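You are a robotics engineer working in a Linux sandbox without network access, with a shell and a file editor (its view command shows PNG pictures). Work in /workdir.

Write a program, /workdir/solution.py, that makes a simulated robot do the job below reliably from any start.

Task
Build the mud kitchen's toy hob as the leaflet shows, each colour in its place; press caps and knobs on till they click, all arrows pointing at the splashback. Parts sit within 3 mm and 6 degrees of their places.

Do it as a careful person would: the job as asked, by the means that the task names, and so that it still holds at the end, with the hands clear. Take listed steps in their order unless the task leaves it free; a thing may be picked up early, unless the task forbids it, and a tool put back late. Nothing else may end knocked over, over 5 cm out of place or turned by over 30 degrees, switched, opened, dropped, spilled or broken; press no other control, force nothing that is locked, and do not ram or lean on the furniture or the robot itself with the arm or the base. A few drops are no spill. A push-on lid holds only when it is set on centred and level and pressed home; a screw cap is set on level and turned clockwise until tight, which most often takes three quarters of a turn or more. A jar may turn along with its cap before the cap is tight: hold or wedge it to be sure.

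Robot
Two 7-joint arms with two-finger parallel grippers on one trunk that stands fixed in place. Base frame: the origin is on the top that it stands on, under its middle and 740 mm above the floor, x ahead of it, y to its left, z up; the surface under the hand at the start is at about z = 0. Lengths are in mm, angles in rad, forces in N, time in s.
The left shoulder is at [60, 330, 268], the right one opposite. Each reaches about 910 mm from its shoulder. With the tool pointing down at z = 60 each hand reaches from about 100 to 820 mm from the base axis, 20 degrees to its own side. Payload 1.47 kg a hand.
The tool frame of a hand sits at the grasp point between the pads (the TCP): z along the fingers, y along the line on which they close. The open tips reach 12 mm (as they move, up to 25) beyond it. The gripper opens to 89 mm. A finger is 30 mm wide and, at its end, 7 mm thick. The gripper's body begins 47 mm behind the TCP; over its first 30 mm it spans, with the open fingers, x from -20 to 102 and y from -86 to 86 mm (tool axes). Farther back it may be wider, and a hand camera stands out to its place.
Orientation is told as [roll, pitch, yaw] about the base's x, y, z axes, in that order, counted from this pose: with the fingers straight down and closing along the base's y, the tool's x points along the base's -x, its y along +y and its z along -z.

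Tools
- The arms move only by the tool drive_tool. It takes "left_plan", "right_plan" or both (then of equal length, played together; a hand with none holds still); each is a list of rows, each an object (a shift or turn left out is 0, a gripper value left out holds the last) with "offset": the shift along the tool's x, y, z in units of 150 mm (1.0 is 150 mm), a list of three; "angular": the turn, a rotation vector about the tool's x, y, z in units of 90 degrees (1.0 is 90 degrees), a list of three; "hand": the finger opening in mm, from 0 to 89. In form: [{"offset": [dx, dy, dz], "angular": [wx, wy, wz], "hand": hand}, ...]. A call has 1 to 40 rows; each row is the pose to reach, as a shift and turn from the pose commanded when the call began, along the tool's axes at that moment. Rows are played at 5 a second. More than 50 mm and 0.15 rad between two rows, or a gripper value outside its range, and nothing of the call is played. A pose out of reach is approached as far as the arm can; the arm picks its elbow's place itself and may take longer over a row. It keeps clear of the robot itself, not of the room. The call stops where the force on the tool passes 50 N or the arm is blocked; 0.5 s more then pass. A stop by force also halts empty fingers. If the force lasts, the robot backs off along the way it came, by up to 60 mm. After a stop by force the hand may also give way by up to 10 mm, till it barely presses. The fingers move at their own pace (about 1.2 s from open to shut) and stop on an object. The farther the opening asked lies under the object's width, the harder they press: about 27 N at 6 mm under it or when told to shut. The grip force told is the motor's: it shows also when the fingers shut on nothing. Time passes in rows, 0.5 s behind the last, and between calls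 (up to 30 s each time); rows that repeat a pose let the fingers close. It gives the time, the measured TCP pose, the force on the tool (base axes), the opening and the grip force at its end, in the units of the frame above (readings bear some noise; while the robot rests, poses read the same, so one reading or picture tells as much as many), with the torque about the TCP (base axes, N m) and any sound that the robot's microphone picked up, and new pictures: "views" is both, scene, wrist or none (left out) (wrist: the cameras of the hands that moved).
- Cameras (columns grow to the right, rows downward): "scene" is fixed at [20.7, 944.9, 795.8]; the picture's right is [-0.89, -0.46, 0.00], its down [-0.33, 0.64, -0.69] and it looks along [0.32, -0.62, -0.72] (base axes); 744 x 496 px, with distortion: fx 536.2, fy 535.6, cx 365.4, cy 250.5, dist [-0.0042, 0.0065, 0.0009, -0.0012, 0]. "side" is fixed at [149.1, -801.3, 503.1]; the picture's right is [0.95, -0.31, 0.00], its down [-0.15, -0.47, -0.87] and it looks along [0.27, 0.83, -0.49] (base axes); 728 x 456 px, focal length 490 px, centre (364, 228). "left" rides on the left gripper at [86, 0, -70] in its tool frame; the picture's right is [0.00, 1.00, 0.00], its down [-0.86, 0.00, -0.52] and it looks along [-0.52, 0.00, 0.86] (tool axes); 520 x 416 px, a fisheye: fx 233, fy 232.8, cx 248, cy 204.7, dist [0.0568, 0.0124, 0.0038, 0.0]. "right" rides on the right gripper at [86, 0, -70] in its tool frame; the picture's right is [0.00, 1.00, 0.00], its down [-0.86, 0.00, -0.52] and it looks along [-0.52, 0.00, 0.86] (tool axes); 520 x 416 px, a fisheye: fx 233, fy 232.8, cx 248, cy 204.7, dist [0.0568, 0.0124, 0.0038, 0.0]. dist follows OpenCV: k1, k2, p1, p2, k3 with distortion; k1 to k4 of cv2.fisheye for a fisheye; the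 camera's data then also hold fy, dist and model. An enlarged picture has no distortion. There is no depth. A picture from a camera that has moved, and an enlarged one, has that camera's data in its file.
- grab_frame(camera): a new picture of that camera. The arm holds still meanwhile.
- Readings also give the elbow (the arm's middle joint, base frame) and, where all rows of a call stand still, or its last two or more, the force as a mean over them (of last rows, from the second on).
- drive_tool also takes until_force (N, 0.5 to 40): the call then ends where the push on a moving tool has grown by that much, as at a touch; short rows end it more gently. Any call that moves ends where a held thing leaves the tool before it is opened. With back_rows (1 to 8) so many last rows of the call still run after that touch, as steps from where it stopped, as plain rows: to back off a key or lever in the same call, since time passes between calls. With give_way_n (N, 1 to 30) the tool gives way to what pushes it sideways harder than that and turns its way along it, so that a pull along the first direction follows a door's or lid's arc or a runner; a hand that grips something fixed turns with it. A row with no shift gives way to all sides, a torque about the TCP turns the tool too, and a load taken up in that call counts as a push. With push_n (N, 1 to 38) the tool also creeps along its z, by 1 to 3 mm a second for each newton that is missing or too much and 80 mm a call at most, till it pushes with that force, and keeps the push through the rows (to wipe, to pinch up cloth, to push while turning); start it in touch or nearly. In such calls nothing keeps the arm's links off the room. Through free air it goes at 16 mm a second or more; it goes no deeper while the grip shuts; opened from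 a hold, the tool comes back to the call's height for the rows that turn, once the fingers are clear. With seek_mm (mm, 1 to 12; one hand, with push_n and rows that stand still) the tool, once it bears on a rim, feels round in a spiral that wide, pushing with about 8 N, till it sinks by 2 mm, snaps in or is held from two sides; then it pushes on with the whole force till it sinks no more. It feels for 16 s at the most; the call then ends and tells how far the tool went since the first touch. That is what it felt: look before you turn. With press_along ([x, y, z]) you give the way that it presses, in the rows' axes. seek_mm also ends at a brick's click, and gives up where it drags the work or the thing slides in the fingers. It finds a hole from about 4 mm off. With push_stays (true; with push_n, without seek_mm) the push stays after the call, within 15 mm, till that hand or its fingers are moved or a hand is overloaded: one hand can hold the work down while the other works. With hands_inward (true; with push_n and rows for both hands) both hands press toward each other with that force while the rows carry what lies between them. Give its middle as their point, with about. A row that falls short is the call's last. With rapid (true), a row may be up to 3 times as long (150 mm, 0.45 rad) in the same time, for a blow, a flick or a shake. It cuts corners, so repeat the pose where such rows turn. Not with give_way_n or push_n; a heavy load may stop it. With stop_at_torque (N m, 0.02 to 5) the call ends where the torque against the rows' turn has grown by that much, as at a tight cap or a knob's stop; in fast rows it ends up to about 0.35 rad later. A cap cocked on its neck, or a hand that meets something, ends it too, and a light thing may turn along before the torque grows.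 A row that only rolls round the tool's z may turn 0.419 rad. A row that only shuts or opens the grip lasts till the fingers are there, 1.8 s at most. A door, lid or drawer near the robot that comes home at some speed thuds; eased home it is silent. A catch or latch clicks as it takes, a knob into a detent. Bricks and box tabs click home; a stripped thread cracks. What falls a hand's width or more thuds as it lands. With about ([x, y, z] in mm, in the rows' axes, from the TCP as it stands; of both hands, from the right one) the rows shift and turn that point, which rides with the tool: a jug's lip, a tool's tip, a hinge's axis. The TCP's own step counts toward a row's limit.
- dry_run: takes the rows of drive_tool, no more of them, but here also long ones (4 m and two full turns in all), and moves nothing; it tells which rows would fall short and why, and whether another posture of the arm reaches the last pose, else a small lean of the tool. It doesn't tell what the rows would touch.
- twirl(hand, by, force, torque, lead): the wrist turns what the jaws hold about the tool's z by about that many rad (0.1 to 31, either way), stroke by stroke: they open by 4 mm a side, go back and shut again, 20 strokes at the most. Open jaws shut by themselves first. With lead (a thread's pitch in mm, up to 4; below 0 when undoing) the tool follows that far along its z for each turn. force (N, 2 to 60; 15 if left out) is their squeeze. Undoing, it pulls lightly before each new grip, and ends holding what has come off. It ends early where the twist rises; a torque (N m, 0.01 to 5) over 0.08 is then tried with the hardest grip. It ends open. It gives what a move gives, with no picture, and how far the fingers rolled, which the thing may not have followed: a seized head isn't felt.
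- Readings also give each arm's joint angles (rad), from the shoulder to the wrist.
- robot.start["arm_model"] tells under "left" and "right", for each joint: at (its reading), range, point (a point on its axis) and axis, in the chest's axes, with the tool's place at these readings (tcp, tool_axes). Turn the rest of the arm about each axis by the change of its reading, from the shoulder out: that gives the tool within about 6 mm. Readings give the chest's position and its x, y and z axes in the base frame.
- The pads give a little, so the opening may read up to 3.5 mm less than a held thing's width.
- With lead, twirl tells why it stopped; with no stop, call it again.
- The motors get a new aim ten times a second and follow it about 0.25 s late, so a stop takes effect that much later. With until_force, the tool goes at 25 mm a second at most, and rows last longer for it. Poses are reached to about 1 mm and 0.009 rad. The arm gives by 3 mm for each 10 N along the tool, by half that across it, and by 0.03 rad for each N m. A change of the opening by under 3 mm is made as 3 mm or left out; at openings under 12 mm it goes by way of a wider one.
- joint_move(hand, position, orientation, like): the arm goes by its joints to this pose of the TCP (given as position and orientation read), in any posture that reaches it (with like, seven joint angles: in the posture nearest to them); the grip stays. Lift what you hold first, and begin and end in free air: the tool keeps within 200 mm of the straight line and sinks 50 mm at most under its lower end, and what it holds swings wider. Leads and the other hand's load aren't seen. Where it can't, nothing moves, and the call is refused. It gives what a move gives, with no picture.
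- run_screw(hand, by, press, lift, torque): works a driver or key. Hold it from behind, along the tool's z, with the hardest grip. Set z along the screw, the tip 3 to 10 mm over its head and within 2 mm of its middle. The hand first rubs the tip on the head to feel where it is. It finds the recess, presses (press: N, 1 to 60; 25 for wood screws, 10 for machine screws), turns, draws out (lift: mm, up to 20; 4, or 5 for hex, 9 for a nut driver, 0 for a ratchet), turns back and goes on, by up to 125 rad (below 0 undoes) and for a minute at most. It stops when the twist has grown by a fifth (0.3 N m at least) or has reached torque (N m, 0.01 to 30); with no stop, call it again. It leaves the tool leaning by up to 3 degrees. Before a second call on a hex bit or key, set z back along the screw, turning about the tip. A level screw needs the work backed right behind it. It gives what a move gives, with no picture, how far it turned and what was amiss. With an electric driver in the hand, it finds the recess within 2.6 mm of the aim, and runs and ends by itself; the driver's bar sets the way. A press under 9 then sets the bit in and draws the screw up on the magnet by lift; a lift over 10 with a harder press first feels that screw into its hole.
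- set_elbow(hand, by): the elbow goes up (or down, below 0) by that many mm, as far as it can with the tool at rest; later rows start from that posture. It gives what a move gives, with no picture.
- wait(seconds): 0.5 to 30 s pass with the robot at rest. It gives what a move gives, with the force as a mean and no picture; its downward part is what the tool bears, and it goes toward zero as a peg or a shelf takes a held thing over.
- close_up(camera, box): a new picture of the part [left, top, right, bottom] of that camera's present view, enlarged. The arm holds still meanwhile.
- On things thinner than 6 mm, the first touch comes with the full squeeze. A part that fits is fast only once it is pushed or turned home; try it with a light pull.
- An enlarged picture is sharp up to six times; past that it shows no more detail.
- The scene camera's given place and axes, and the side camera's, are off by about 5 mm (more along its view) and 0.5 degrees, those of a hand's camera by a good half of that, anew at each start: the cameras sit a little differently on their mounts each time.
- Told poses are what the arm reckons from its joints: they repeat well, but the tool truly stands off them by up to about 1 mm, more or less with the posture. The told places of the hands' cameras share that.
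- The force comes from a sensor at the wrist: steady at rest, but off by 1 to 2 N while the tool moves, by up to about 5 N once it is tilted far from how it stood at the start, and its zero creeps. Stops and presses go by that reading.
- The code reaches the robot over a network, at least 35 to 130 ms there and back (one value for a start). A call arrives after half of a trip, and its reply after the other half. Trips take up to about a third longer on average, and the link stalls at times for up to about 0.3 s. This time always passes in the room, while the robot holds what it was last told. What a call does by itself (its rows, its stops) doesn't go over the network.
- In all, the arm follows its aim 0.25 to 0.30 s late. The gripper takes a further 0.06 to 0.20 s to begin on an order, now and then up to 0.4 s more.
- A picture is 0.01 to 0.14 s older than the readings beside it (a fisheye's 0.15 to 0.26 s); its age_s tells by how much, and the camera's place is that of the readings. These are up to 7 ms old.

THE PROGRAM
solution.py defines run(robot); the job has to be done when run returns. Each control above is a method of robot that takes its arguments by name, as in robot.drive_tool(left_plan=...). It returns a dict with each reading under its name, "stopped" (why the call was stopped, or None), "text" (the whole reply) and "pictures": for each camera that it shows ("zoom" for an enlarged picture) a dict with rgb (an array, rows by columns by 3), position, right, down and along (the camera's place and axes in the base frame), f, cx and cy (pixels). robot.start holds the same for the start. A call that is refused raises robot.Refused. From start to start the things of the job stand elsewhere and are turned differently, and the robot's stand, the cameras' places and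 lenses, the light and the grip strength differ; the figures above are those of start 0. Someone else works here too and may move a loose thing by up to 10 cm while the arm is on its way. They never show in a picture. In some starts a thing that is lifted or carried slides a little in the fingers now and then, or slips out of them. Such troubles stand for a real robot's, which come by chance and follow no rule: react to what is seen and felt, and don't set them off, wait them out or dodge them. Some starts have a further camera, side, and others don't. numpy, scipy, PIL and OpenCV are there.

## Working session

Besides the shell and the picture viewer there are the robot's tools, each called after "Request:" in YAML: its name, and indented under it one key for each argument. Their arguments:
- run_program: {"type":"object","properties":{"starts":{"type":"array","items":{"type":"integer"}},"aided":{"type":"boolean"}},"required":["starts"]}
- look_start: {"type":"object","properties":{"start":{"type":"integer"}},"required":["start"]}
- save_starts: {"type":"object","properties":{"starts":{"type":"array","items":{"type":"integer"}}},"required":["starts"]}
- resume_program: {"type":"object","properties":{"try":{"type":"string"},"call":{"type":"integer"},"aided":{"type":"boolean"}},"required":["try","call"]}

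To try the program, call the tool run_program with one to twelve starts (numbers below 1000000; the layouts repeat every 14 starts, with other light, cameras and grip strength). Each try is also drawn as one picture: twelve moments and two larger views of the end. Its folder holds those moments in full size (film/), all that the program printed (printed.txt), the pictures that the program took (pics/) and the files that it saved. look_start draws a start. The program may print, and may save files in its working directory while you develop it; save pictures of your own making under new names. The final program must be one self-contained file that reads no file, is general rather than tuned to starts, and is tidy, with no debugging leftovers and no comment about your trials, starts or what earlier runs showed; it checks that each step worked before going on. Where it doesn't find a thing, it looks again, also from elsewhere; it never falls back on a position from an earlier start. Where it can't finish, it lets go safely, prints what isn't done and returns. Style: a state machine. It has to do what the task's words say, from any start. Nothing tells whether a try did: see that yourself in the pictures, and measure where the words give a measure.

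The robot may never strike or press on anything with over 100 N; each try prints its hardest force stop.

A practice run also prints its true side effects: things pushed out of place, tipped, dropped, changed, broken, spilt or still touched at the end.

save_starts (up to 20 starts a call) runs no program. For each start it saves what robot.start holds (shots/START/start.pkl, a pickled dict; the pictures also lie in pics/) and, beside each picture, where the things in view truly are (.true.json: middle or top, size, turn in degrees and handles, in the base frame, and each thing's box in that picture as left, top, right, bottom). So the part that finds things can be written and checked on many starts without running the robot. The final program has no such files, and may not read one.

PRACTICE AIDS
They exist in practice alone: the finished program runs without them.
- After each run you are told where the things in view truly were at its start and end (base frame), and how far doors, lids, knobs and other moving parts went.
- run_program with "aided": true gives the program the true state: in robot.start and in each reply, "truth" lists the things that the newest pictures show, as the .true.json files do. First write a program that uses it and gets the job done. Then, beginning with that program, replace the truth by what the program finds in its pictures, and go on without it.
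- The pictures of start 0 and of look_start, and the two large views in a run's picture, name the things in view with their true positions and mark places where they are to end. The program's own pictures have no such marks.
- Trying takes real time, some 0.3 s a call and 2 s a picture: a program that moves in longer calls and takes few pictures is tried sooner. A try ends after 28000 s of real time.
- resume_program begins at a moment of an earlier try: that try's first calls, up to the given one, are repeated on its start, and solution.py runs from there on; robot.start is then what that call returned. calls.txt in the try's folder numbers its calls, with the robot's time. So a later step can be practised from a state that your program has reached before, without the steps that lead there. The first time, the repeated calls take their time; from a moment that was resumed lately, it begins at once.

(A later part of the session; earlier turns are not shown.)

```bash
cd /workdir && cat dev/plan.py dev/geo.py
```

```text
from arm import *  # dev
# ---------------------------------------------------------------- planning

LEANS = np.radians([0, 12, -12, 24, -24])
FINGER_ROOM = 6.0       # each finger stands this far off a part before and after the grip
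NO_WAY = 100.0          # the cost of a move for which there is no plan
HOVER = 75.0            # how far above its grip the hand looks at a part


def grip_on(hold, turn, lean):
    """The tool's pose in a part's frame, with the fingers' lowest corner as deep as it may go."""
    low, high = hold.faces
    corner = min(15, 0.4 * (high - low) / max(abs(np.tan(lean)), 1e-3))
    way = np.sign(lean)
    tip = tip_length(hold.width - 1)
    return flat(0, 0, 0, turn) @ tool_pose((way * corner, 0, low), 0, lean) @ flat(-15 * way, 0, -tip)


def fingertips_on(point, heading, lean):
    """The tool's pose with the end of the shut fingers on a point."""
    return tool_pose(point, heading, lean) @ flat(-15 * np.sign(lean), 0, -tip_length(0))


def hand_body(gap):
    return Body(gripper_solids(gap) + wrist_solids(), np.eye(4))


class Room:
    """What the hand has to keep clear of: low things to pass over and tall ones to pass by."""

    def __init__(self, bench, *but):
        bodies = bench.others(*but)
        tall = (bench.leaflet, bench.trunk)
        self.low = np.concatenate([body.skin for body in bodies if body not in tall])
        self.tall = np.concatenate([body.skin for body in bodies if body in tall])
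        self.points = np.concatenate([self.low, self.tall])

    @staticmethod
    def clearance(bodies, tool, points):
        """bodies are given in the tool's frame."""
        near = points[np.linalg.norm(points[:, :2] - tool[:2, 3], axis=1) < 200]
        return min(solid.distance(local) for body in bodies
                   for local in [carry(inverse(tool @ body.pose), near)] for solid in body.solids)

    def elbow_room(self, hand, tool):
        """How far the hand keeps from all that stands higher than its lowest corner."""
        floor = carry(tool, hand.corners)[:, 2].min() - 1
        return self.clearance([hand], tool, self.points[self.points[:, 2] > floor]) if floor > 0 else 0.0

    def travel_height(self, arm, start, end, bodies):
        """The lowest height at which the bodies get across untouched, or None."""
        corners = np.concatenate([body.corners for body in bodies])
        offsets = np.concatenate([corners @ pose[:3, :3].T for pose in (start, end)])
        offsets = offsets[offsets[:, 2] < 45]
        track = np.array([pose[:2, 3] for pose in arm.route(start, end, 0)])
        near = cKDTree(track).query(self.low[:, :2])[0] < np.linalg.norm(offsets[:, :2], axis=1).max() + 30
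        lowest = self.low[near, 2].max(initial=0) + 15 - offsets[:, 2].min()
        for z in np.arange(lowest, 300, 40):
            if all(self.clearance(bodies, pose, self.tall) > 4 for pose in arm.route(start, end, z)):
                return z
        return None


@dataclass
class Plan:
    arm: Arm
    width: float            # of the part between the pads
    grip: np.ndarray        # the tool in the frame of the part as it lies
    spin: np.ndarray        # how the part is to be turned from its goal's pose
    cost: float

    @property
    def opening(self):
        return self.width + 2 * FINGER_ROOM

    def resembles(self, other):
        ends = ((self.grip, other.grip), (self.spin @ self.grip, other.spin @ other.grip))
        return self.arm is other.arm and self.width == other.width and all(
            abs(lean_of(mine) - lean_of(its)) < 0.1 and abs(wrap(heading_of(mine) - heading_of(its))) < 0.4
            for mine, its in ends)


class Grips:
    """All the ways in which the arms could hold a part at one pose."""

    def __init__(self, arms, room, kind, pose, for_good):
        self.ways = []
        for hold in kind.holds:
            hand = hand_body(hold.width + 2 * FINGER_ROOM)
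            for lean, turn in product(LEANS, hold.turns):
                grip = grip_on(hold, turn, lean)
                tools = {spin: pose @ flat(0, 0, 0, spin) @ grip for spin in kind.spins
                         if hold.steady or not for_good}
                self.ways += [(arm, hold, grip, self.best_spins(arm, room, hand, tools)) for arm in arms]

    @staticmethod
    def best_spins(arm, room, hand, tools):
        """The best (cost, spin) in each sector of the wrist's turn."""
        best = {}
        for spin, tool in tools.items():
            strain = max(arm.strain(tool), arm.strain(raised(tool, HOVER)))
            space = room.elbow_room(hand, tool) if strain < 1 else 0
            if space > 0.5:
                turn = arm.turn_at(tool)
                cost = (strain ** 2 + 0.1 * abs(turn) + 6 / (min(space, 20) + 1)
                        + 2.5 * abs(lean_of(tool)) + 10 * abs(tool[2, 1]))
                best[round(turn)] = min((cost, spin), best.get(round(turn), (np.inf, 0)))
        return list(best.values())

    def plans_to(self, goal):
        return [Plan(arm, hold.width, flat(0, 0, 0, before) @ grip, flat(0, 0, 0, after - before), first + second)
                for (arm, hold, grip, takes), (*_, gives) in zip(self.ways, goal.ways)
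                for (first, before), (second, after) in product(takes, gives)]

    def cost_to(self, goal):
        return min((plan.cost for plan in self.plans_to(goal)), default=NO_WAY)
from dataclasses import dataclass, replace
from functools import cached_property
from itertools import product

import cv2
import numpy as np
from scipy import ndimage
from scipy.optimize import linear_sum_assignment
from scipy.spatial import ConvexHull, cKDTree
from scipy.spatial.transform import Rotation

SIGNS = (-1, 1)


# ---------------------------------------------------------------- poses

def frame(position=(0, 0, 0), rotvec=(0, 0, 0)):
    pose = np.eye(4)
    pose[:3, :3] = Rotation.from_rotvec(np.array(rotvec, float)).as_matrix()
    pose[:3, 3] = position
    return pose


def flat(x, y, z=0.0, yaw=0.0):
    return frame((x, y, z), (0, 0, yaw))


def inverse(pose):
    return np.linalg.inv(pose)


def carry(pose, points):
    return np.asarray(points, float) @ pose[:3, :3].T + pose[:3, 3]


def yaw_of(pose):
    return np.arctan2(pose[1, 0], pose[0, 0])


def rotvec_of(pose):
    return Rotation.from_matrix(pose[:3, :3]).as_rotvec()


def raised(pose, by):
    return flat(0, 0, by) @ pose


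def level(pose, z):
    return flat(*pose[:2, 3], z, yaw_of(pose))


def tilt_of(pose):
    return np.arccos(np.clip(pose[2, 2], -1, 1))


def apart(pose, other):
    """The level distance between two poses."""
    return np.linalg.norm(pose[:2, 3] - other[:2, 3])


def wrap(angle, period=2 * np.pi):
    return (angle + period / 2) % period - period / 2


def unit(vectors):
    return vectors / np.maximum(np.linalg.norm(vectors, axis=-1, keepdims=True), 1e-9)


# ---------------------------------------------------------------- shapes

class Solid:
    """A convex piece of one paint. A sunk one (a hole) shows through the face above it."""

    def __init__(self, paint, points, sunk=0.0):
        self.paint, self.points, self.sunk = paint, np.array(points, float), sunk
        hull = ConvexHull(self.points)
        self.planes = np.unique(hull.equations.round(5), axis=0)
        self.middle = self.points.mean(0)
        self.radius = np.linalg.norm(self.points - self.middle, axis=1).max()
        face, corner = np.nonzero(hull.neighbors > np.arange(len(hull.neighbors))[:, None])
        self.triangles = self.points[hull.simplices[hull.equations[:, 2] > -0.9]]
        self.edges = hull.simplices[face[:, None], (corner[:, None] + [1, 2]) % 3]
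        self.beside = hull.equations[face], hull.equations[hull.neighbors[face, corner]]

    @cached_property
    def skin(self):
        """Points spread over all faces but the bottom."""
        spacing = np.clip(self.radius / 20, 3, 10)
        steps = int(2 * self.radius / spacing) + 2
        shares = np.array([(a, b, steps - a - b) for a in range(steps + 1)
                           for b in range(steps + 1 - a)]) / steps
        points = np.concatenate([self.points, (shares @ self.triangles).reshape(-1, 3)])
        return points[np.unique((points / spacing).round(), axis=0, return_index=True)[1]]

    def distance(self, points):
        """How far the nearest of the points lies outside, at least."""
        return (points @ self.planes[:, :3].T + self.planes[:, 3]).max(1).min(initial=np.inf)

    def hit(self, eye, rays):
        """How far each ray runs till it meets the solid, and the normal of the face there."""
        depth, normal = np.full(len(rays), np.inf), np.zeros((len(rays), 3))
        to_middle = self.middle - eye
        near = np.nonzero(to_middle @ to_middle - (rays @ to_middle) ** 2 < self.radius ** 2)[0]
        if len(near):
            slope = rays[near] @ self.planes[:, :3].T
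            slope[np.abs(slope) < 1e-9] = 1e-9
            run = -(self.planes[:, :3] @ eye + self.planes[:, 3]) / slope
            entries = np.where(slope < 0, run, -np.inf)
            enter, leave = entries.max(1), np.where(slope > 0, run, np.inf).min(1)
            depth[near] = np.where((enter < leave) & (enter > 0), enter - self.sunk, np.inf)
            normal[near] = self.planes[entries.argmax(1), :3]
        return depth, normal

    def outline(self, eye, spacing):
        """Points on the contour as seen from eye, and its direction and the way outward at each."""
        first, second = (planes[:, :3] @ eye + planes[:, 3] > 0 for planes in self.beside)
        ends = self.points[self.edges[first != second]]
        if not len(ends):
            return [np.zeros((0, 3))] * 3
        along = ends[:, 1] - ends[:, 0]
        seen = np.linalg.norm(unit(ends[:, 1] - eye) - unit(ends[:, 0] - eye), axis=1)
        bounds = np.concatenate([[0], np.cumsum(seen)])
        marks = np.arange(min(spacing, bounds[-1]) / 2, bounds[-1], spacing)
        edge = np.searchsorted(bounds, marks, side="right") - 1
        points = ends[edge, 0] + along[edge] * ((marks - bounds[edge]) / seen[edge])[:, None]
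        outward = unit(np.cross(along[edge], points - eye))
        outward *= np.sign(np.sum(outward * (points - self.middle), 1))[:, None]
        return points, unit(along[edge]), outward


def block(paint, xs, ys, zs, sunk=0.0):
    return Solid(paint, list(product(xs, ys, zs)), sunk)


def rounded(paint, xs, ys, zs, radius):
    """A block with rounded edges."""
    middle, half = np.mean([xs, ys, zs], 1), np.ptp([xs, ys, zs], axis=1) / 2 - radius
    corner = half + radius * unit(np.array(list(product((0, 1), repeat=3))[1:]))
    return Solid(paint, np.concatenate([middle + signs * corner for signs in product(SIGNS, repeat=3)]))


def turned(paint, profile, x=0.0, y=0.0, sunk=0.0, sides=32):
    """A solid of revolution from (radius, height) pairs."""
    angles = np.arange(sides) * 2 * np.pi / sides
    return Solid(paint, [(x + r * np.cos(a), y + r * np.sin(a), z)
                         for r, z in profile for a in angles], sunk)


class Body:
    """Solids that move as one."""

    def __init__(self, solids, pose):
        self.solids, self.pose = solids, pose

    @property
    def place(self):
        return self.pose[:3, 3]

    @cached_property
    def extent(self):
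        return max(np.linalg.norm(solid.points[:, :2], axis=1).max() for solid in self.solids)

    @property
    def corners(self):
        return carry(self.pose, np.concatenate([solid.points for solid in self.solids]))

    @property
    def skin(self):
        return carry(self.pose, np.concatenate([solid.skin for solid in self.solids if not solid.sunk]))
```

```bash
cd /workdir && cat dev/job.py
```

```text
from plan import *  # dev
# ---------------------------------------------------------------- the job

PARKED = np.radians((100, 90))          # azimuth and turn, toward the arm's own side
TOURS = [(np.radians(azimuths), np.radians(turn)) for azimuths, turn in (
    ((100, 68, 35, 0, -32, -62), 90), ((84, 51, 17, -16, -47), -90), ((92, 60, 26, -8, -40), 0))]
ROUND_THE_BOARD = ((135, 0, 0, 190), (45, -70, 50, 150), (-45, 0, -70, 190), (-135, -70, -50, 150))
CLICK_TRAVEL = 2.0                      # how far above home a cap or knob rests before it is pressed
VIEWING_GAP = 60.0
PRESS_LIMIT = 43.0
PATIENCE = 10                           # setbacks on one step before the job is given up


class Job:
    """The state machine. Each state is a method that returns the next one."""

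    def __init__(self, robot):
        self.arms = [Arm(robot, side) for side in ("left", "right")]
        self.bench = Bench([arm.shoulder for arm in self.arms])
        self.steps = list(LEAFLET_STEPS)
        self.doubts = []            # what may not be done on steps that are behind
        self.setbacks = self.misfits = self.presses = 0
        self.arm = None             # the arm at work; the other one is parked
        self.part = self.plan = None
        self.ruled_out = []         # plans that failed for this part
        self.origin = None          # where the part was taken from
        self.spot = None            # where it is to be set down, if not in its place
        self.held = None            # its pose in the tool's frame, while the fingers have it
        self.side_view = None       # a picture of its place from short of it
        self.target = None          # its place, as seen from just above

    def run(self):
        state = self.start
        while state:
            log('==', state.__name__)  # dbg
            state = state()

    # ------------------------------------------------------------ helpers

    @property
    def kind(self):
        return self.steps[0].kind

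    @property
    def place(self):
        return self.bench.board.pose @ self.steps[0].pose

    @property
    def goal(self):
        return self.place if self.spot is None else self.spot

    def above_goal(self, grip):
        """The tool's pose with the part a little above where it first touches."""
        lead_in = self.kind.entry - self.kind.seat if self.spot is None else 15
        return raised(self.goal @ self.plan.spin @ grip, lead_in + 10)

    def setback(self, trouble, state):
        print(f"{self.kind.name}: {trouble}")
        log('!!!!', trouble)  # dbg
        self.setbacks += 1
        return state if self.setbacks <= PATIENCE else self.give_up

    def use(self, arm, azimuth, turn):
        """Parks the other arm, and brings this one round if it was parked or its elbow has strayed."""
        if self.arm not in (None, arm):
            self.arm.swing(*self.arm.outward * PARKED)
        if self.arm is not arm or abs(arm.read("joint angles")[2]) > 0.6:
            arm.swing(azimuth, turn)
        self.arm = arm

    def holding(self):
        return -4.5 < self.arm.read("finger_gap") - self.plan.width < 2.5

    def clicked(self):
        return any("snap" in sound for sound in self.arm.sounds)

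    def study(self):
        """Pictures of the part, with an enlargement where it is small."""
        return self.arm.study(self.part.corners) if self.part.extent < 50 else [self.arm.look()]

    def sight_place(self, views):
        """The step's place as these views show the board, or None if the board isn't there."""
        bench = self.bench
        seen = Thing(BOARD, bench.board.pose)
        rating = refit(seen, views, bench.others(bench.board),
                       (10, 10, 1.5, 0.004, 0.004, 0.05), (20, 20, 1.5, 0.004, 0.004, 0.1))
        log('board', rating, pp(seen.pose))  # dbg
        if rating < BORNE_OUT:
            return None
        bench.board.pose = level(seen.pose, 0)
        place = seen.pose @ self.steps[0].pose
        return level(place, place[2, 3])

    def let_go(self):
        """Opens the fingers a little, draws them off upward, and opens them for the camera to see."""
        self.part.pose, self.held = self.arm.pose @ self.held, None
        self.arm.set_gap(self.plan.opening)
        self.arm.move(raised(self.arm.aim, 25), 12)
        self.arm.rise(40, max(self.plan.opening, VIEWING_GAP))

    # ------------------------------------------------------------ looking

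    def start(self):
        for arm in self.arms:
            arm.rise(max(300 - arm.aim[2, 3], 0), OPEN)
            arm.unwind(*arm.outward * PARKED)
        return self.survey

    def tour(self, arm, azimuths, turn):
        self.use(arm, arm.outward * azimuths[0], arm.outward * turn)
        views = []
        for azimuth in azimuths:
            arm.swing(arm.outward * azimuth, arm.outward * turn)
            views.append(arm.look())
        return views

    def calibrate(self, arm):
        azimuth, radius = arm.polar(self.bench.board.place)
        self.use(arm, azimuth, arm.outward * np.pi / 2)
        views = []
        for turn, out, aside, z in ROUND_THE_BOARD:
            distance = np.clip(radius + out, 280, 620)
            arm.travel(arm.station(azimuth + aside / distance, distance, z, arm.outward * np.radians(turn)), z)
            views.append(arm.look())
        arm.mount = calibrate(self.bench.board, views)
        log('mount', arm.side, arm.mount is not None and pp(arm.mount), pp(self.bench.board.pose))  # dbg
        return arm.mount is not None

    def survey(self):
        """Looks the table over with both hands, and again from elsewhere while something is missing."""
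        if self.arm:
            self.arm.rise(40)
            self.arm.set_gap(OPEN)
        views = {arm: [] for arm in self.arms}
        for azimuths, turn in TOURS:
            for arm in sorted(self.arms, key=lambda arm: arm is not self.arm):
                views[arm] += self.tour(arm, azimuths, turn)
            everything = sum(views.values(), [])
            if not self.bench.find_board(everything):
                continue
            for arm in self.arms[::-1]:
                if arm.mount is None and not self.calibrate(arm):
                    return self.setback("the board isn't where it was seen", self.survey)
                for view in views[arm]:
                    view.pose = view.told @ arm.mount
            if self.bench.find_parts(everything, self.steps):
                break
        pickle.dump([(t.kind.name, t.pose) for t in (self.bench.board, self.bench.leaflet, *self.bench.loose) if t], open('found%d.pkl' % len(self.steps), 'wb'))  # dbg
        return self.choose_part

    # ------------------------------------------------------------ taking a part

    def grips(self, pose, part=None, for_good=False):
        return Grips(self.arms, Room(self.bench, part), self.kind, pose, for_good)

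    def choose_part(self):
        """Shares out like parts among their places so that all are easy to bring there."""
        parts = [part for part in self.bench.loose if part.kind is self.kind]
        if not parts:
            self.setbacks += PATIENCE // 2
            return self.setback("not found", self.survey)
        self.part, self.spot, self.ruled_out = parts[0], None, []
        if len(parts) > 1:
            takes = [self.grips(part.pose, part) for part in parts]
            places = [self.bench.board.pose @ step.pose for step in self.steps if step.kind is self.kind]
            costs = [[take.cost_to(give) + apart(part.pose, place) / 1000 for take, part in zip(takes, parts)]
                     for place in places[:len(parts)] for give in [self.grips(place, for_good=True)]]
            self.part = parts[linear_sum_assignment(costs)[1][0]]
        log('#####', self.kind.name, pp(self.part.pose))  # dbg
        return self.approach

    def carrying_height(self, start, end, held):
        bodies = [hand_body(self.plan.width), Body(self.kind.solids, held)]
        return Room(self.bench, self.part).travel_height(self.plan.arm, start, end, bodies)

    def way_in(self):
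        """The height at which the empty hand gets to the part, if the whole plan can be played."""
        plan = self.plan
        arm, take, give = plan.arm, self.part.pose @ plan.grip, self.above_goal(plan.grip)
        carrying = self.carrying_height(take, give, inverse(plan.grip))
        if carrying is None:
            return None
        self.use(arm, arm.polar(take[:3, 3])[0], arm.turn_at(take))
        hover = raised(take, HOVER)
        empty = Room(self.bench).travel_height(arm, arm.aim, hover, [hand_body(OPEN)])
        if empty is not None and arm.reaches([*arm.route(arm.aim, hover, empty), take],
                                             [*arm.route(take, give, carrying), self.goal @ plan.spin @ plan.grip]):
            return empty
        return None

    def approach(self):
        options = self.grips(self.part.pose, self.part).plans_to(self.grips(self.goal, self.part, self.spot is None))
        for _ in range(40):
            options = [plan for plan in options if not any(map(plan.resembles, self.ruled_out))]
            if not options:
                break
            self.plan = min(options, key=lambda plan: plan.cost + 0.4 * (plan.arm is not self.arm))
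            z = self.way_in()
            if z is not None:
                take = self.part.pose @ self.plan.grip
                log('plan', self.arm.side, 'lean', np.degrees(lean_of(take)), 'turns', np.degrees(self.arm.turn_at(take)), np.degrees(self.arm.turn_at(self.goal @ self.plan.spin @ self.plan.grip)), self.plan.cost, len(self.ruled_out))  # dbg
                if self.arm.travel(raised(take, HOVER), z, max(self.plan.opening, VIEWING_GAP)):
                    return self.sight_part
                self.ruled_out.append(self.plan)
                return self.setback("the hand didn't get there", self.survey)
            self.ruled_out.append(self.plan)
        return self.setback("no one grip brings it to its place", self.choose_spot)

    def choose_spot(self):
        """Finds a free spot where the part can be set down and taken anew."""
        part = self.part
        take, give = self.grips(part.pose, part), self.grips(self.place, part, for_good=True)
        spots = [spot for spot in self.bench.free_spots(part)
                 if all(np.linalg.norm(spot - pose[:2, 3]) > 50 for pose in (part.pose, self.goal))]
        poses = [flat(*spot, 0, yaw) for spot in spots[:36:3]
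                 for yaw in ((0,) if self.kind.is_round else np.arange(4) * np.pi / 2)]
        costs = [take.cost_to(between) + between.cost_to(give) for pose in poses for between in [self.grips(pose, part)]]
        if min(costs, default=NO_WAY) >= NO_WAY:
            return self.setback("no spot to set it down", self.survey)
        self.spot, self.ruled_out = poses[np.argmin(costs)], []
        log('spot', min(costs), pp(self.spot))  # dbg
        return self.approach

    def sight_part(self):
        part, before = self.part, self.part.pose
        views = self.study()
        if self.kind is KNOB and tilt_of(before) < 0.1:
            read_arrow(part, views[1:])
        sigmas = np.array(ON_TABLE if part.place[2] == self.kind.rest else ANYHOW)
        sigmas[5] *= not self.kind.is_round
        rating = refit(part, views, self.bench.others(part), sigmas, sigmas)
        log('look', rating, pp(part.pose), pp(inverse(before) @ part.pose))  # dbg
        if rating < BORNE_OUT:
            return self.setback("not where it was seen", self.survey)
        self.bench.note(part)
        change = inverse(before) @ part.pose
        if np.linalg.norm(change[:3, 3]) > 5 or np.linalg.norm(rotvec_of(change)) > 0.15:
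            return self.setback("it lies otherwise than it was seen", self.approach)
        return self.grasp

    def grasp(self):
        arm, part, plan = self.arm, self.part, self.plan
        take = part.pose @ plan.grip
        arm.move(raised(take, 45), 8, plan.opening)
        arm.move(take, 5, until_force=8)
        if np.linalg.norm(arm.pose[:3, 3] - take[:3, 3]) < 3:
            arm.set_gap(max(plan.width - 10, 0))
            if self.holding():
                self.held, self.origin = inverse(arm.pose) @ part.pose, part.pose
                self.bench.loose.remove(part)
                return self.lift
            arm.set_gap(np.clip(arm.read("finger_gap") + 2 * FINGER_ROOM, plan.opening, OPEN))
        arm.move(raised(take, HOVER), 12)
        self.ruled_out.append(self.plan)
        return self.setback("the fingers didn't get round it", self.approach)

    # ------------------------------------------------------------ putting it on

    def carry_over(self, tool):
        """Carries the part, clear of all that is on the table, till the tool is over a pose."""
        z = self.carrying_height(self.arm.aim, tool, self.held) or STATION_HEIGHT
        return self.arm.travel(raised(tool, max(z - tool[2, 3], 0)), z)

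    def look_past_part(self):
        view = self.arm.look()
        view.hand.append(Body(self.kind.solids, self.arm.pose @ self.held))
        return view

    def mishap(self, trouble):
        """What follows a move with the part that ended early."""
        if not self.holding():
            return self.lose_part
        self.arm.rise(30)
        return self.setback(trouble, self.find_board)

    def lift(self):
        if not self.arm.move(raised(self.arm.aim, 15), 5):
            return self.mishap("it doesn't come up")
        return self.bring if self.spot is None else self.set_down

    def bring(self):
        """Stops short of the place, where the part doesn't hide it, and looks at the board."""
        inward = self.bench.board.place - self.place[:3, 3]
        short = flat(*45 * unit(inward[:2])) @ self.above_goal(inverse(self.held))
        if not (self.carry_over(short) and self.holding()):
            return self.mishap("something is in the way")
        self.side_view = self.look_past_part()
        if self.sight_place([self.side_view]) is None:
            return self.setback("the board isn't where it was seen", self.find_board)
        above = self.above_goal(inverse(self.held))
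        if not (self.carry_over(above) and self.arm.move(above, 5, until_force=8) and self.holding()):
            return self.mishap("something is in the way")
        return self.line_up

    def lose_part(self):
        self.held = None
        return self.setback("it slipped out of the fingers", self.survey)

    def find_board(self):
        """Looks for the board from higher up, with the part still in the fingers."""
        arm = self.arm
        azimuth, radius = arm.polar(arm.aim[:3, 3])
        views = []
        for turn in SIGNS:
            arm.travel(arm.station(azimuth, np.clip(radius, 300, 550), 230, np.clip(arm.turn_at(arm.aim), -1.5, 1.5) + 0.8 * turn), 230)
            views.append(self.look_past_part())
        if not self.holding():
            return self.lose_part
        return self.bring if self.bench.find_board(views) else self.setback("the board doesn't show", self.put_back)

    def line_up(self):
        """Sees how the part lies in the fingers and where its place is, in the same pictures."""
        arm, part = self.arm, self.part
        part.pose = arm.pose @ self.held
        views = arm.study(np.vstack([part.corners, self.place[:3, 3]])) if part.extent < 50 else [arm.look()]
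        axes = flat(*part.place, heading_of(arm.pose))
        before = part.pose  # dbg
        rating = refit(part, views, self.bench.others(), (3, 1, 1.5, 0.005, 0.03, 0.005),
                       (10, 1, 8, 0.01, 0.3, 0.01), axes)
        log('in hand', rating, pp(inverse(axes) @ part.pose @ inverse(before) @ axes))  # dbg
        if rating < BORNE_OUT:
            return self.setback("it doesn't show in the fingers", self.put_back)
        self.held = inverse(arm.pose) @ part.pose
        for view in views:
            view.hand.append(part)
        self.target = self.sight_place([self.side_view, *views])
        if self.target is None:
            return self.setback("the board isn't where it was seen", self.find_board)
        if apart(self.target, part.pose) > 6 or tilt_of(part.pose) > 0.05:
            return self.setback("it isn't level over its place", self.bring)
        return self.seat

    def seat(self):
        """Lowers the part by touch. Where it lands on a rim it feels round, a long one also turned a little."""
        arm, kind = self.arm, self.kind
        home = self.target @ self.plan.spin @ inverse(self.held)
        arm.sounds.clear()
        arm.move(raised(home, kind.entry - kind.seat + 3), 5)

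        def height():
            log('touch', pp(inverse(self.target @ self.plan.spin) @ arm.pose @ self.held))  # dbg
            return arm.pose[2, 3] - home[2, 3] - CLICK_TRAVEL * kind.clicks

        for turn in (0, 0.008, -0.016, 0):
            arm.move(raised(arm.aim, home[2, 3] - 4 - arm.aim[2, 3]), 2, until_force=5)
            if height() > 2.5 and self.holding():
                arm.seek()
            if not self.holding():
                return self.lose_part
            if height() <= 2.5:
                return self.release
            pivot = flat(*(arm.aim @ self.held)[:3, 3])
            arm.move(raised(pivot @ flat(0, 0, 0, turn) @ inverse(pivot) @ arm.aim, 1.5))
        self.misfits += 1
        arm.move(raised(arm.aim, kind.entry - kind.seat), 5)
        return self.setback("it doesn't go down", self.bring if self.misfits % 3 else self.put_back)

    def release(self):
        self.let_go()
        return self.check

    def check(self):
        """Looks whether the part sits in its place."""
        part, kind = self.part, self.kind
        views = self.study()
        spin = 0.1 * (not kind.is_round)
        rating = refit(part, views, self.bench.others(), (2, 2, 3, 0.02, 0.02, spin), (10, 10, 10, 0.2, 0.2, 3 * spin))
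        for view in views:
            view.hand.append(part)
        place = self.sight_place(views)
        if place is None or rating < BORNE_OUT:
            return self.setback("it doesn't show in its place", self.survey)
        off = inverse(place) @ part.pose
        log('check', rating, pp(off))  # dbg
        askew = 0 if kind.is_round else min(abs(wrap(yaw_of(off) - spin)) for spin in kind.spins)
        proud = off[2, 3] - CLICK_TRAVEL * (kind.clicks and not self.clicked())
        if apart(place, part.pose) > 3 or abs(proud) > 3.5 or max(askew, tilt_of(off)) > np.radians(4):
            if self.presses or kind.clicks and self.clicked():
                self.doubts.append(f"a {kind.name} may not sit true")
                return self.next_step
            self.bench.loose.append(part)
            self.ruled_out = []
            return self.setback("it doesn't sit true", self.approach)
        if kind.clicks and not self.clicked():
            if self.presses < 2:
                return self.press
            self.doubts.append(f"a {kind.name} wasn't heard to click")
        return self.next_step

    def press(self):
        """Presses on the part with the shut fingers, harder and harder, till it clicks."""
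        arm, looking = self.arm, self.arm.aim
        top = carry(self.part.pose, (0, 0, self.kind.height))
        tool = min((fingertips_on(top, heading_of(looking), lean) for lean in LEANS),
                   key=lambda tool: abs(lean_of(tool)) + (arm.strain(tool) > 0.9))
        self.presses += 1
        arm.set_gap(0)
        arm.move(raised(tool, 8), 12)
        resting = np.array(arm.read("contact_force"))
        arm.move(raised(tool, -6), 2, until_force=4)
        touch = arm.aim
        for _ in range(16):
            force = arm.read("contact_force") - resting
            if self.clicked() or force[2] > PRESS_LIMIT:
                break
            arm.bear(frame((*0.15 * force[:2], -np.clip((PRESS_LIMIT - force[2]) / 3, 1, 4))) @ arm.aim)
        log('pressed', self.clicked(), force, arm.pose[2, 3] - touch[2, 3])  # dbg
        arm.bear(raised(touch, 10))
        arm.move(looking)
        arm.set_gap(VIEWING_GAP)
        return self.check

    def next_step(self):
        self.bench.done.append(self.steps.pop(0))
        self.setbacks = self.misfits = self.presses = 0
        return self.choose_part if self.steps else self.finish

    # ------------------------------------------------------------ putting it down

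    def put_back(self):
        self.spot = self.origin @ inverse(self.plan.spin)
        return self.set_down

    def set_down(self):
        arm = self.arm
        self.carry_over(self.above_goal(inverse(self.held)))
        arm.move(raised(arm.aim, -(arm.pose @ self.held)[2, 3] - 6), 3, until_force=5)
        if not self.holding():
            return self.lose_part
        self.let_go()
        self.bench.loose.append(self.part)
        self.spot, self.ruled_out = None, []
        return self.approach if self.setbacks <= PATIENCE else self.finish

    def give_up(self):
        return self.finish if self.held is None else self.put_back

    def finish(self):
        if self.arm:
            self.arm.swing(*self.arm.outward * PARKED)
        left = self.doubts + [f"a {step.kind.name} isn't on" for step in self.steps]
        print("Not done: " + "; ".join(left) + "." if left else "The hob is built.")
        return None


def run(robot):
    Job(robot).run()
```

```bash
cd /workdir && cat dev/model.py dev/find.py
```

```text
from track import *  # dev
# ---------------------------------------------------------------- the kit and the robot

BOARD_TOP = 34.0
BURNERS = {"red": (-31, 78), "blue": (61, 78), "yellow": (61, -78), "green": (-31, -78)}
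SPINDLES = {"red": (-113, 108), "blue": (-113, 36), "yellow": (-113, -36), "green": (-113, -108)}
RING_RADII = {"red": 29.0, "blue": 24.0, "yellow": 29.0, "green": 24.0}


def chamfered(paint, radius, bottom, top, chamfer, x=0.0, y=0.0):
    return turned(paint, [(radius, bottom), (radius, top - chamfer), (radius - chamfer, top)], x, y)


def hole(radius, z, x, y):
    return turned("hole", [(radius, z - 0.01), (radius, z)], x, y, sunk=3.0, sides=24)


def disc(paint, radius, height, bevel=(0.75, 0.75)):
    return [turned(paint, [(radius - 1, 0), (radius, 1), (radius, height - bevel[1]),
                           (radius - bevel[0], height)], sides=48)]


def board_solids():
    """Its x runs from the spindles to the slot."""
    solids = [block("wood", (-145, 145), (-160, 160), (0, BOARD_TOP)),
              block("hole", (122, 135.5), (-141, 141), (BOARD_TOP - 0.01, BOARD_TOP), sunk=3.0)]
    for x, y in BURNERS.values():
        solids += [chamfered("copper", 7.9, BOARD_TOP, 48, 1.2, x, y),
                   chamfered("copper", 5.0, 48, 57.3, 2.0, x, y)]
    for x, y in SPINDLES.values():
        solids += [chamfered("steel", 5.5, BOARD_TOP, 55, 1.0, x, y),
                   chamfered("steel", 3.5, 55, 66, 1.2, x, y)]
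    return solids + [hole(5.3, 33.4, x, y) for x in (-73, 103) for y in (-128, -28, 28, 128)]


def support_solids():
    """Its x runs along the middle bar."""
    solids = [block("black", (-50, 50), (-5, 5), (40, 48))]
    for a in SIGNS:
        solids += [block("black", (a * 45, a * 55), (-93, 93), (40, 48)),
                   block("black", (-50, 50), (a * 83, a * 93), (40, 48))]
        for b in SIGNS:
            solids += [block("black", (a * 14, a * 50), (b * 42, b * 50), (40, 48)),
                       turned("black", [(3.4, 0), (4.4, 1), (4.4, 40)], a * 50, b * 88, sides=16)]
    return solids


def knob_solids():
    """Its x is the way that the arrow points."""
    arrow = [(x, y, z) for z in (27.5, 27.6) for x, y in ((13.23, 0), (-2.13, 3.9), (-2.13, -3.9))]
    return [*disc("black", 15.45, 12.05, (0.5, 0.5)), rounded("black", (-15, 15), (-6, 6), (8, 27.3), 2),
            Solid("white", arrow, sunk=1.0)]


def panel_solids():
    return [rounded("white", (-145, 145), (-24, 24), (0, 12), 0.85),
            *(hole(6.2, 11.0, y, 0) for _, y in SPINDLES.values())]


def splashback_solids():
    return [rounded("teal", (-140, 140), (-6, 6), (0, 70), 1.2)]


def holder_solids():
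    return [block("oak", (-60, 60), (a * 6.5, a * 22), (0, 18)) for a in SIGNS]


def leaflet_solids():
    """It leans back along its x."""
    return [Solid("white", [(x, b * 210, z) for b in SIGNS
                            for x, z in ((-75, 7), (-72, 5), (73, 264), (76, 262))])]


FINGER_TIPS = ((0, 12, 20, 32, 41, 48, 58, 70, 89),
               (24.6, 25.1, 25.0, 24.6, 23.9, 23.2, 21.6, 18.9, 12.4))
CAMERA_IN_TOOL = np.array([[0, -0.8557, -0.5175, 86], [1, 0, 0, 0],
                           [0, -0.5175, 0.8557, -70], [0, 0, 0, 1]])


def tip_length(gap):
    return float(np.interp(gap, *FINGER_TIPS))


def gripper_solids(gap, margin=0.0):
    """Fingers, links and palm in the tool's frame."""
    tip, half, m = tip_length(gap), gap / 2, margin
    solids = [block("robot", (-22, 31), (-52, 52), (-150, -45))]
    for s in SIGNS:
        link = ((half - 4, tip - 43), (half + 16, tip - 40),
                (half + 52 - gap / 9, tip - 66 - gap / 5), (half - 12, -70))
        solids += [block("robot", (-15 - m, 15 + m), (s * (half - m), s * (half + 7 + m)), (tip - 43, tip + m)),
                   block("robot", (-10 - m, 10 + m), (s * half, s * (half + 13 + m)), (tip - 45, tip - 11)),
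                   Solid("robot", [(x, s * y, z) for x in (-14 - m, 14 + m) for y, z in link])]
    return solids


def wrist_solids():
    """The camera, its bracket, the box opposite and the wrist, in the tool's frame."""
    return [block("robot", (70, 104), (-18, 18), (-105, -67)),
            block("robot", (30, 90), (-12, 12), (-135, -100)),
            block("robot", (-52, -22), (-18, 18), (-115, -72)),
            turned("robot", [(48, -290), (48, -150)], sides=8)]


def trunk_solids(shoulders):
    """The arms' columns and the mast between them, in the base frame."""
    solids = [turned("robot", [(55, 0), (55, 75)], -8, 0, sides=12),
              block("robot", (-115, 55), (-45, 45), (75, 105)),
              block("robot", (-115, 15), (-22, 22), (105, 400))]
    for x, y, z in shoulders:
        solids += [turned("robot", [(65, 0), (65, 10)], x, y, sides=16),
                   turned("robot", [(48, 10), (48, 155)], x, y, sides=16),
                   turned("robot", [(75, 155), (75, z + 50)], x, y, sides=12)]
    return solids


ANY_WAY = tuple(np.radians(np.arange(0, 360, 10)))
EITHER_WAY = (0.0, np.pi)


@dataclass
class Hold:
    """A way to take a part. Unturned, the fingers close along its y."""
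    width: float
    faces: tuple                    # the heights between which the pads may lie
    turns: tuple = (0.0,)
    steady: bool = True             # whether the part can't turn wrong between the pads


@dataclass(eq=False)
class Kind:
    """A sort of thing. Its own heights count from its foot."""
    name: str
    solids: list
    waist: float                    # height at which its outline is looked for
    holds: tuple = ()
    count: int = 1
    doubts: tuple = (0.0,)          # turns that its outline leaves open
    spins: tuple = (0.0,)           # turns that leave it the same
    rest: float = 0.0               # how high its foot is while it waits on the table,
    entry: float = 0.0              # as it meets its peg or hole,
    seat: float = 0.0               # and when it is home
    clicks: bool = False

    @property
    def is_round(self):
        return self.spins is ANY_WAY

    @property
    def height(self):
        return max(solid.points[:, 2].max() for solid in self.solids)


class Thing(Body):
    def __init__(self, kind, pose):
        super().__init__(kind.solids, pose)
        self.kind = kind


BOARD = Kind("board", board_solids(), 30, doubts=ANY_WAY[::9])
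LEAFLET = Kind("leaflet", leaflet_solids(), 20, doubts=EITHER_WAY)
RINGS = {colour: Kind(colour + " ring", disc(colour, radius, 13.3), 10, (Hold(2 * radius, (2.5, 13)),),
                      spins=ANY_WAY, entry=57.3, seat=34)
         for colour, radius in RING_RADII.items()}
CAP = Kind("cap", disc("black", 19.05, 14.25, (2, 2.8)), 10, (Hold(38, (3, 12)),),
           count=4, spins=ANY_WAY, entry=57.3, seat=47, clicks=True)
SUPPORT = Kind("pan support", support_solids(), 44, (Hold(10, (33, 48)),),
               count=2, spins=EITHER_WAY, entry=34, seat=24.5)
SPLASHBACK = Kind("splashback", splashback_solids(), 44, (Hold(12, (40, 70)),),
                  spins=EITHER_WAY, rest=6, entry=34, seat=20)
PANEL = Kind("knob panel", panel_solids(), 10, (Hold(48, (2.5, 12)),),
             spins=EITHER_WAY, entry=66, seat=34)
COLLARS = {colour: Kind(colour + " collar", disc(colour, 20.5, 8.15), 10, (Hold(41, (2.2, 8)),),
                        spins=ANY_WAY, entry=66, seat=46)
           for colour in SPINDLES}
KNOB = Kind("knob", knob_solids(), 10, (Hold(12, (14, 27), EITHER_WAY), Hold(31, (3, 12), ANY_WAY, steady=False)),
            count=4, entry=66, seat=54.5, clicks=True)


@dataclass(eq=False)
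class Step:
    """One part to go on, and its place on the board."""
    kind: Kind
    x: float
    y: float
    yaw: float = 0.0

    @property
    def pose(self):
        return flat(self.x, self.y, self.kind.seat, self.yaw)


LEAFLET_STEPS = [
    *(Step(RINGS[colour], *place) for colour, place in BURNERS.items()),
    *(Step(CAP, *place) for place in BURNERS.values()),
    *(Step(SUPPORT, 15, y, np.pi / 2) for y in (78, -78)),
    Step(SPLASHBACK, 128.7, 0, np.pi / 2),
    Step(PANEL, -113, 0, np.pi / 2),
    *(Step(COLLARS[colour], *place) for colour, place in SPINDLES.items()),
    *(Step(KNOB, *place) for place in SPINDLES.values()),
]
from model import *  # dev
# ---------------------------------------------------------------- finding things

ON_TABLE = (20, 20, 0, 0, 0, 0.3)       # how freely a thing that lies flat may shift and turn in a fit
ANYHOW = (20, 20, 10, 0.3, 0.3, 0.3)    # and one that may lie on something
BORNE_OUT = 0.5                         # the share of its contour that shows a thing to be there


class Chart:
    """Views laid over each other as a map of level planes."""

    def __init__(self, views, low, high, cell):
        self.views, self.cell = views, cell
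        self.xs, self.ys = (np.arange(a, b, cell) for a, b in zip(low, high))
        self.layers = {}

    def layer(self, z):
        """For each view the cells that it covers, how well it sees them, and their tones."""
        pieces = []
        for view in self.views:
            rows, columns = (np.nonzero(np.abs(axis - at) < 1.1 * view.eye[2])[0]
                             for axis, at in zip((self.xs, self.ys), view.eye))
            if len(rows) and len(columns):
                cells = np.meshgrid(self.xs[rows], self.ys[columns], [z], indexing="ij")
                points = np.concatenate(cells, -1)
                pixels = view.project(points)
                free, table = view.backdrop
                steepness = np.maximum(unit(view.eye - points)[..., 2] - 0.65, 0)
                pieces.append((np.s_[rows[0]:rows[-1] + 1, columns[0]:columns[-1] + 1],
                               sample(free, (pixels - 1.5) / 4, cv2.BORDER_CONSTANT) * steepness ** 2,
                               tone(sample(view.rgb, pixels), table)))
        return pieces

    def paint(self, paint, z):
        if z not in self.layers:
            self.layers[z] = self.layer(z)
        total = np.zeros((len(self.xs), len(self.ys)), np.float32)
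        weights = np.full_like(total, 1e-3)
        for window, weight, tones in self.layers[z]:
            total[window] += weight * likeness(paint, *tones)
            weights[window] += weight
        return total / weights

    def stencil(self, body, border):
        """Positive on the body as seen from above, negative in a border round it."""
        half = int((body.extent + border) / self.cell) + 2
        inside = np.zeros((2 * half + 1,) * 2, np.uint8)
        for solid in body.solids:
            corners = (carry(body.pose, solid.points)[:, 1::-1] / self.cell + half) * 16
            cv2.fillConvexPoly(inside, cv2.convexHull(corners.astype(np.int32)), 1, shift=4)
        around = (cv2.distanceTransform(1 - inside, cv2.DIST_L2, 3) <= border / self.cell) & (inside == 0)
        return (inside / inside.sum() - around / around.sum()).astype(np.float32)

    def matches(self, solids, z, yaws, count, border):
        """The count places (x, y, yaw) where the plane at z looks most like the solids, with scores."""
        paint = self.paint(solids[0].paint, z)
        best, best_yaw = np.full(paint.shape, -1, np.float32), np.zeros(paint.shape)
        for yaw in yaws:
            stencil = self.stencil(Body(solids, flat(0, 0, 0, yaw)), border)
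            score = cv2.filter2D(paint, -1, stencil, borderType=cv2.BORDER_CONSTANT)
            best_yaw[score > best] = yaw
            best = np.maximum(best, score)
        found, apart = [], min(Body(solids, None).extent + 10, 70)
        for _ in range(count):
            row, column = np.unravel_index(best.argmax(), best.shape)
            found.append((best[row, column], self.xs[row], self.ys[column], best_yaw[row, column]))
            cv2.circle(best, (int(column), int(row)), int(apart / self.cell), -1, -1)
        return found


def best_views(views, place, count):
    """The views that show a place from nearest and most steeply."""
    def merit(view):
        pixel = view.project(place[None, None])
        shown = sample(view.backdrop[0], (pixel - 1.5) / 4, cv2.BORDER_CONSTANT)[0, 0]
        return (shown + 0.1) * unit(view.eye - place)[2] ** 2 / np.linalg.norm(view.eye - place)
    return sorted(views, key=merit, reverse=True)[:count]


def read_arrow(knob, views):
    """Turns a knob's pose to where its white arrow points."""
    arrow = knob.solids[-1]
    chart = Chart(views, knob.place[:2] - 24, knob.place[:2] + 24, 0.5)
    (_, x, y, yaw), = chart.matches([arrow], knob.place[2] + arrow.middle[2],
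                                    np.arange(0, 2 * np.pi, 0.1), 1, border=3.0)
    if np.linalg.norm(knob.place[:2] - (x, y)) < 8:
        knob.pose = flat(x, y, knob.place[2], yaw)


def size_up(thing, views, others, sigmas):
    """Fits a roughly placed thing to the views that show it best, and rates it."""
    views = best_views(views, thing.place, 3)
    if thing.kind is KNOB:
        read_arrow(thing, views)
    return fit(thing, views, others, sigmas, (20, 10, 5, 3, 2) if thing.extent > 50 else (6, 4, 3, 2))


def candidates(chart, kind, others, ground=0.0, sigmas=ON_TABLE):
    """Things of a kind where the chart suggests them, each with its rating and the chart's score."""
    extent = Body(kind.solids, None).extent
    solids = [solid for solid in kind.solids if not solid.sunk
              and solid.points[:, 2].min() <= kind.waist <= solid.points[:, 2].max() + 3]
    yaws = np.arange(0, np.pi, 10 / extent) if extent > 50 else [0.0]
    rated = []
    for score, x, y, yaw in chart.matches(solids, ground + kind.waist, yaws, 3 * kind.count, max(8, extent / 6)):
        for turn in kind.doubts if score > 0.15 else ():
            thing = Thing(kind, flat(x, y, ground + kind.rest, yaw + turn))
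            rated.append((size_up(thing, chart.views, others, sigmas), score, thing))
    return rated


def choose(rated, wanted, taken=()):
    """The best-rated things that don't lie in each other, as many of each kind as are wanted."""
    def clash(thing, other):
        twins = thing.kind is other.kind
        return ((twins or abs(thing.place[2] - other.place[2]) < 5)
                and apart(thing.pose, other.pose) < (60 if twins and thing.extent > 50 else 25))

    chosen = []
    for rating, _, thing in sorted(rated, key=lambda entry: -entry[0] - 0.3 * entry[1]):
        needed = sum(other.kind is thing.kind for other in chosen) < wanted.count(thing.kind)
        if rating > BORNE_OUT and needed and not any(clash(thing, other) for other in (*chosen, *taken)):
            chosen.append(thing)
            thing.q = rating  # dbg
    return chosen


def calibrate(board, views):
    """How the views' camera sits on its mount, from the board seen from several sides, or None."""
    sigmas = np.array([4, 4, 4, 0.008, 0.008, 0.008, 20, 20, 0.1])
    change, start = np.zeros(9), board.pose

    def unpack(by):
        return frame(by[:3], by[3:6]), start @ flat(by[6], by[7], 0, by[8])

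    def misses(by):
        mount, pose = unpack(by)
        return np.concatenate([edges.misses(pose, edges.view.told @ mount) for edges in found])

    for reach in (12, 6, 3, 1.5, 1, 1):
        mount, board.pose = unpack(change)
        for view in views:
            view.pose = view.told @ mount
        found = [Edges(view, board, [], reach) for view in views]
        if not all(len(edges.local) for edges in found):
            return None
        change = robust_solve(misses, change, sigmas, np.concatenate([edges.weights for edges in found]),
                              max(reach / 2, 0.6))
    log('calibration', [round(edges.agree(board.pose).mean(), 2) for edges in found])  # dbg
    return mount if min(edges.agree(board.pose).mean() for edges in found) > 0.4 else None


class Bench:
    """What is known of the things on the table."""

    def __init__(self, shoulders):
        self.trunk = Body(trunk_solids(shoulders), np.eye(4))
        self.board = self.leaflet = self.holder = None
        self.loose, self.done = [], []

    def mounted(self):
        return [Thing(step.kind, self.board.pose @ step.pose) for step in self.done]

    def others(self, *but):
        known = (self.board, self.leaflet, self.holder, self.trunk, *self.loose, *self.mounted())
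        return [body for body in known if body not in (None, *but)]

    def find_board(self, views):
        """Looks for the board, with all that is on it by now."""
        built = [Solid(solid.paint, carry(step.pose, solid.points), solid.sunk)
                 for step in self.done for solid in step.kind.solids]
        hob = replace(BOARD, solids=BOARD.solids + built)
        rated = candidates(Chart(views, (50, -700), (800, 700), 4), hob, [])
        rating, _, best = max(rated, key=lambda entry: entry[0], default=(0, 0, None))
        log('find board', sorted([round(r[0], 2) for r in rated])[-4:], best and pp(best.pose))  # dbg
        if rating > 0.35:
            self.board = Thing(BOARD, best.pose)
        return rating > 0.35

    def find_parts(self, views, steps):
        """Looks for the leaflet and the parts of the steps, and tells whether all of them show."""
        y, wanted = self.board.place[1], [step.kind for step in steps]
        chart = Chart(views, (-110, y - 620), (800, y + 620), 2)
        self.leaflet = next(iter(choose(candidates(chart, LEAFLET, [self.board]), [LEAFLET])), self.leaflet)
        mounted = self.mounted()
        fixed = [self.board, self.trunk, *mounted]
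        rated = [entry for kind in dict.fromkeys(wanted) for entry in candidates(chart, kind, fixed)]
        self.loose = choose(rated, wanted, mounted)
        kind = wanted[0]
        if sum(part.kind is kind for part in self.loose) < wanted.count(kind):
            for ground in (0, 14, BOARD_TOP, 50, 70):
                rated += candidates(chart, kind, fixed + self.loose, ground, ANYHOW)
            self.loose = choose(rated, wanted, mounted)
        for part in self.loose:
            self.note(part)
            log(part.kind.name, pp(part.pose), part.q)  # dbg
        return self.leaflet is not None and len(self.loose) == len(wanted)

    def note(self, part):
        """The holder is where the splashback stands in it."""
        if part.kind is SPLASHBACK and part.place[2] == SPLASHBACK.rest:
            self.holder = Body(holder_solids(), level(part.pose, 0))

    def free_spots(self, part):
        """Places where a part could be set down on the table, the nearest to the board first."""
        x, y = self.board.place[:2]
        spots = np.array(list(product(np.arange(200, 560, 30), y + np.arange(-450, 451, 30))))
        taken = cKDTree(np.concatenate([body.skin[:, :2] for body in self.others(part)]))
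        spots = spots[taken.query(spots)[0] > part.extent + 30]
        return sorted(spots, key=lambda spot: np.linalg.norm(spot - (x, y)))
```

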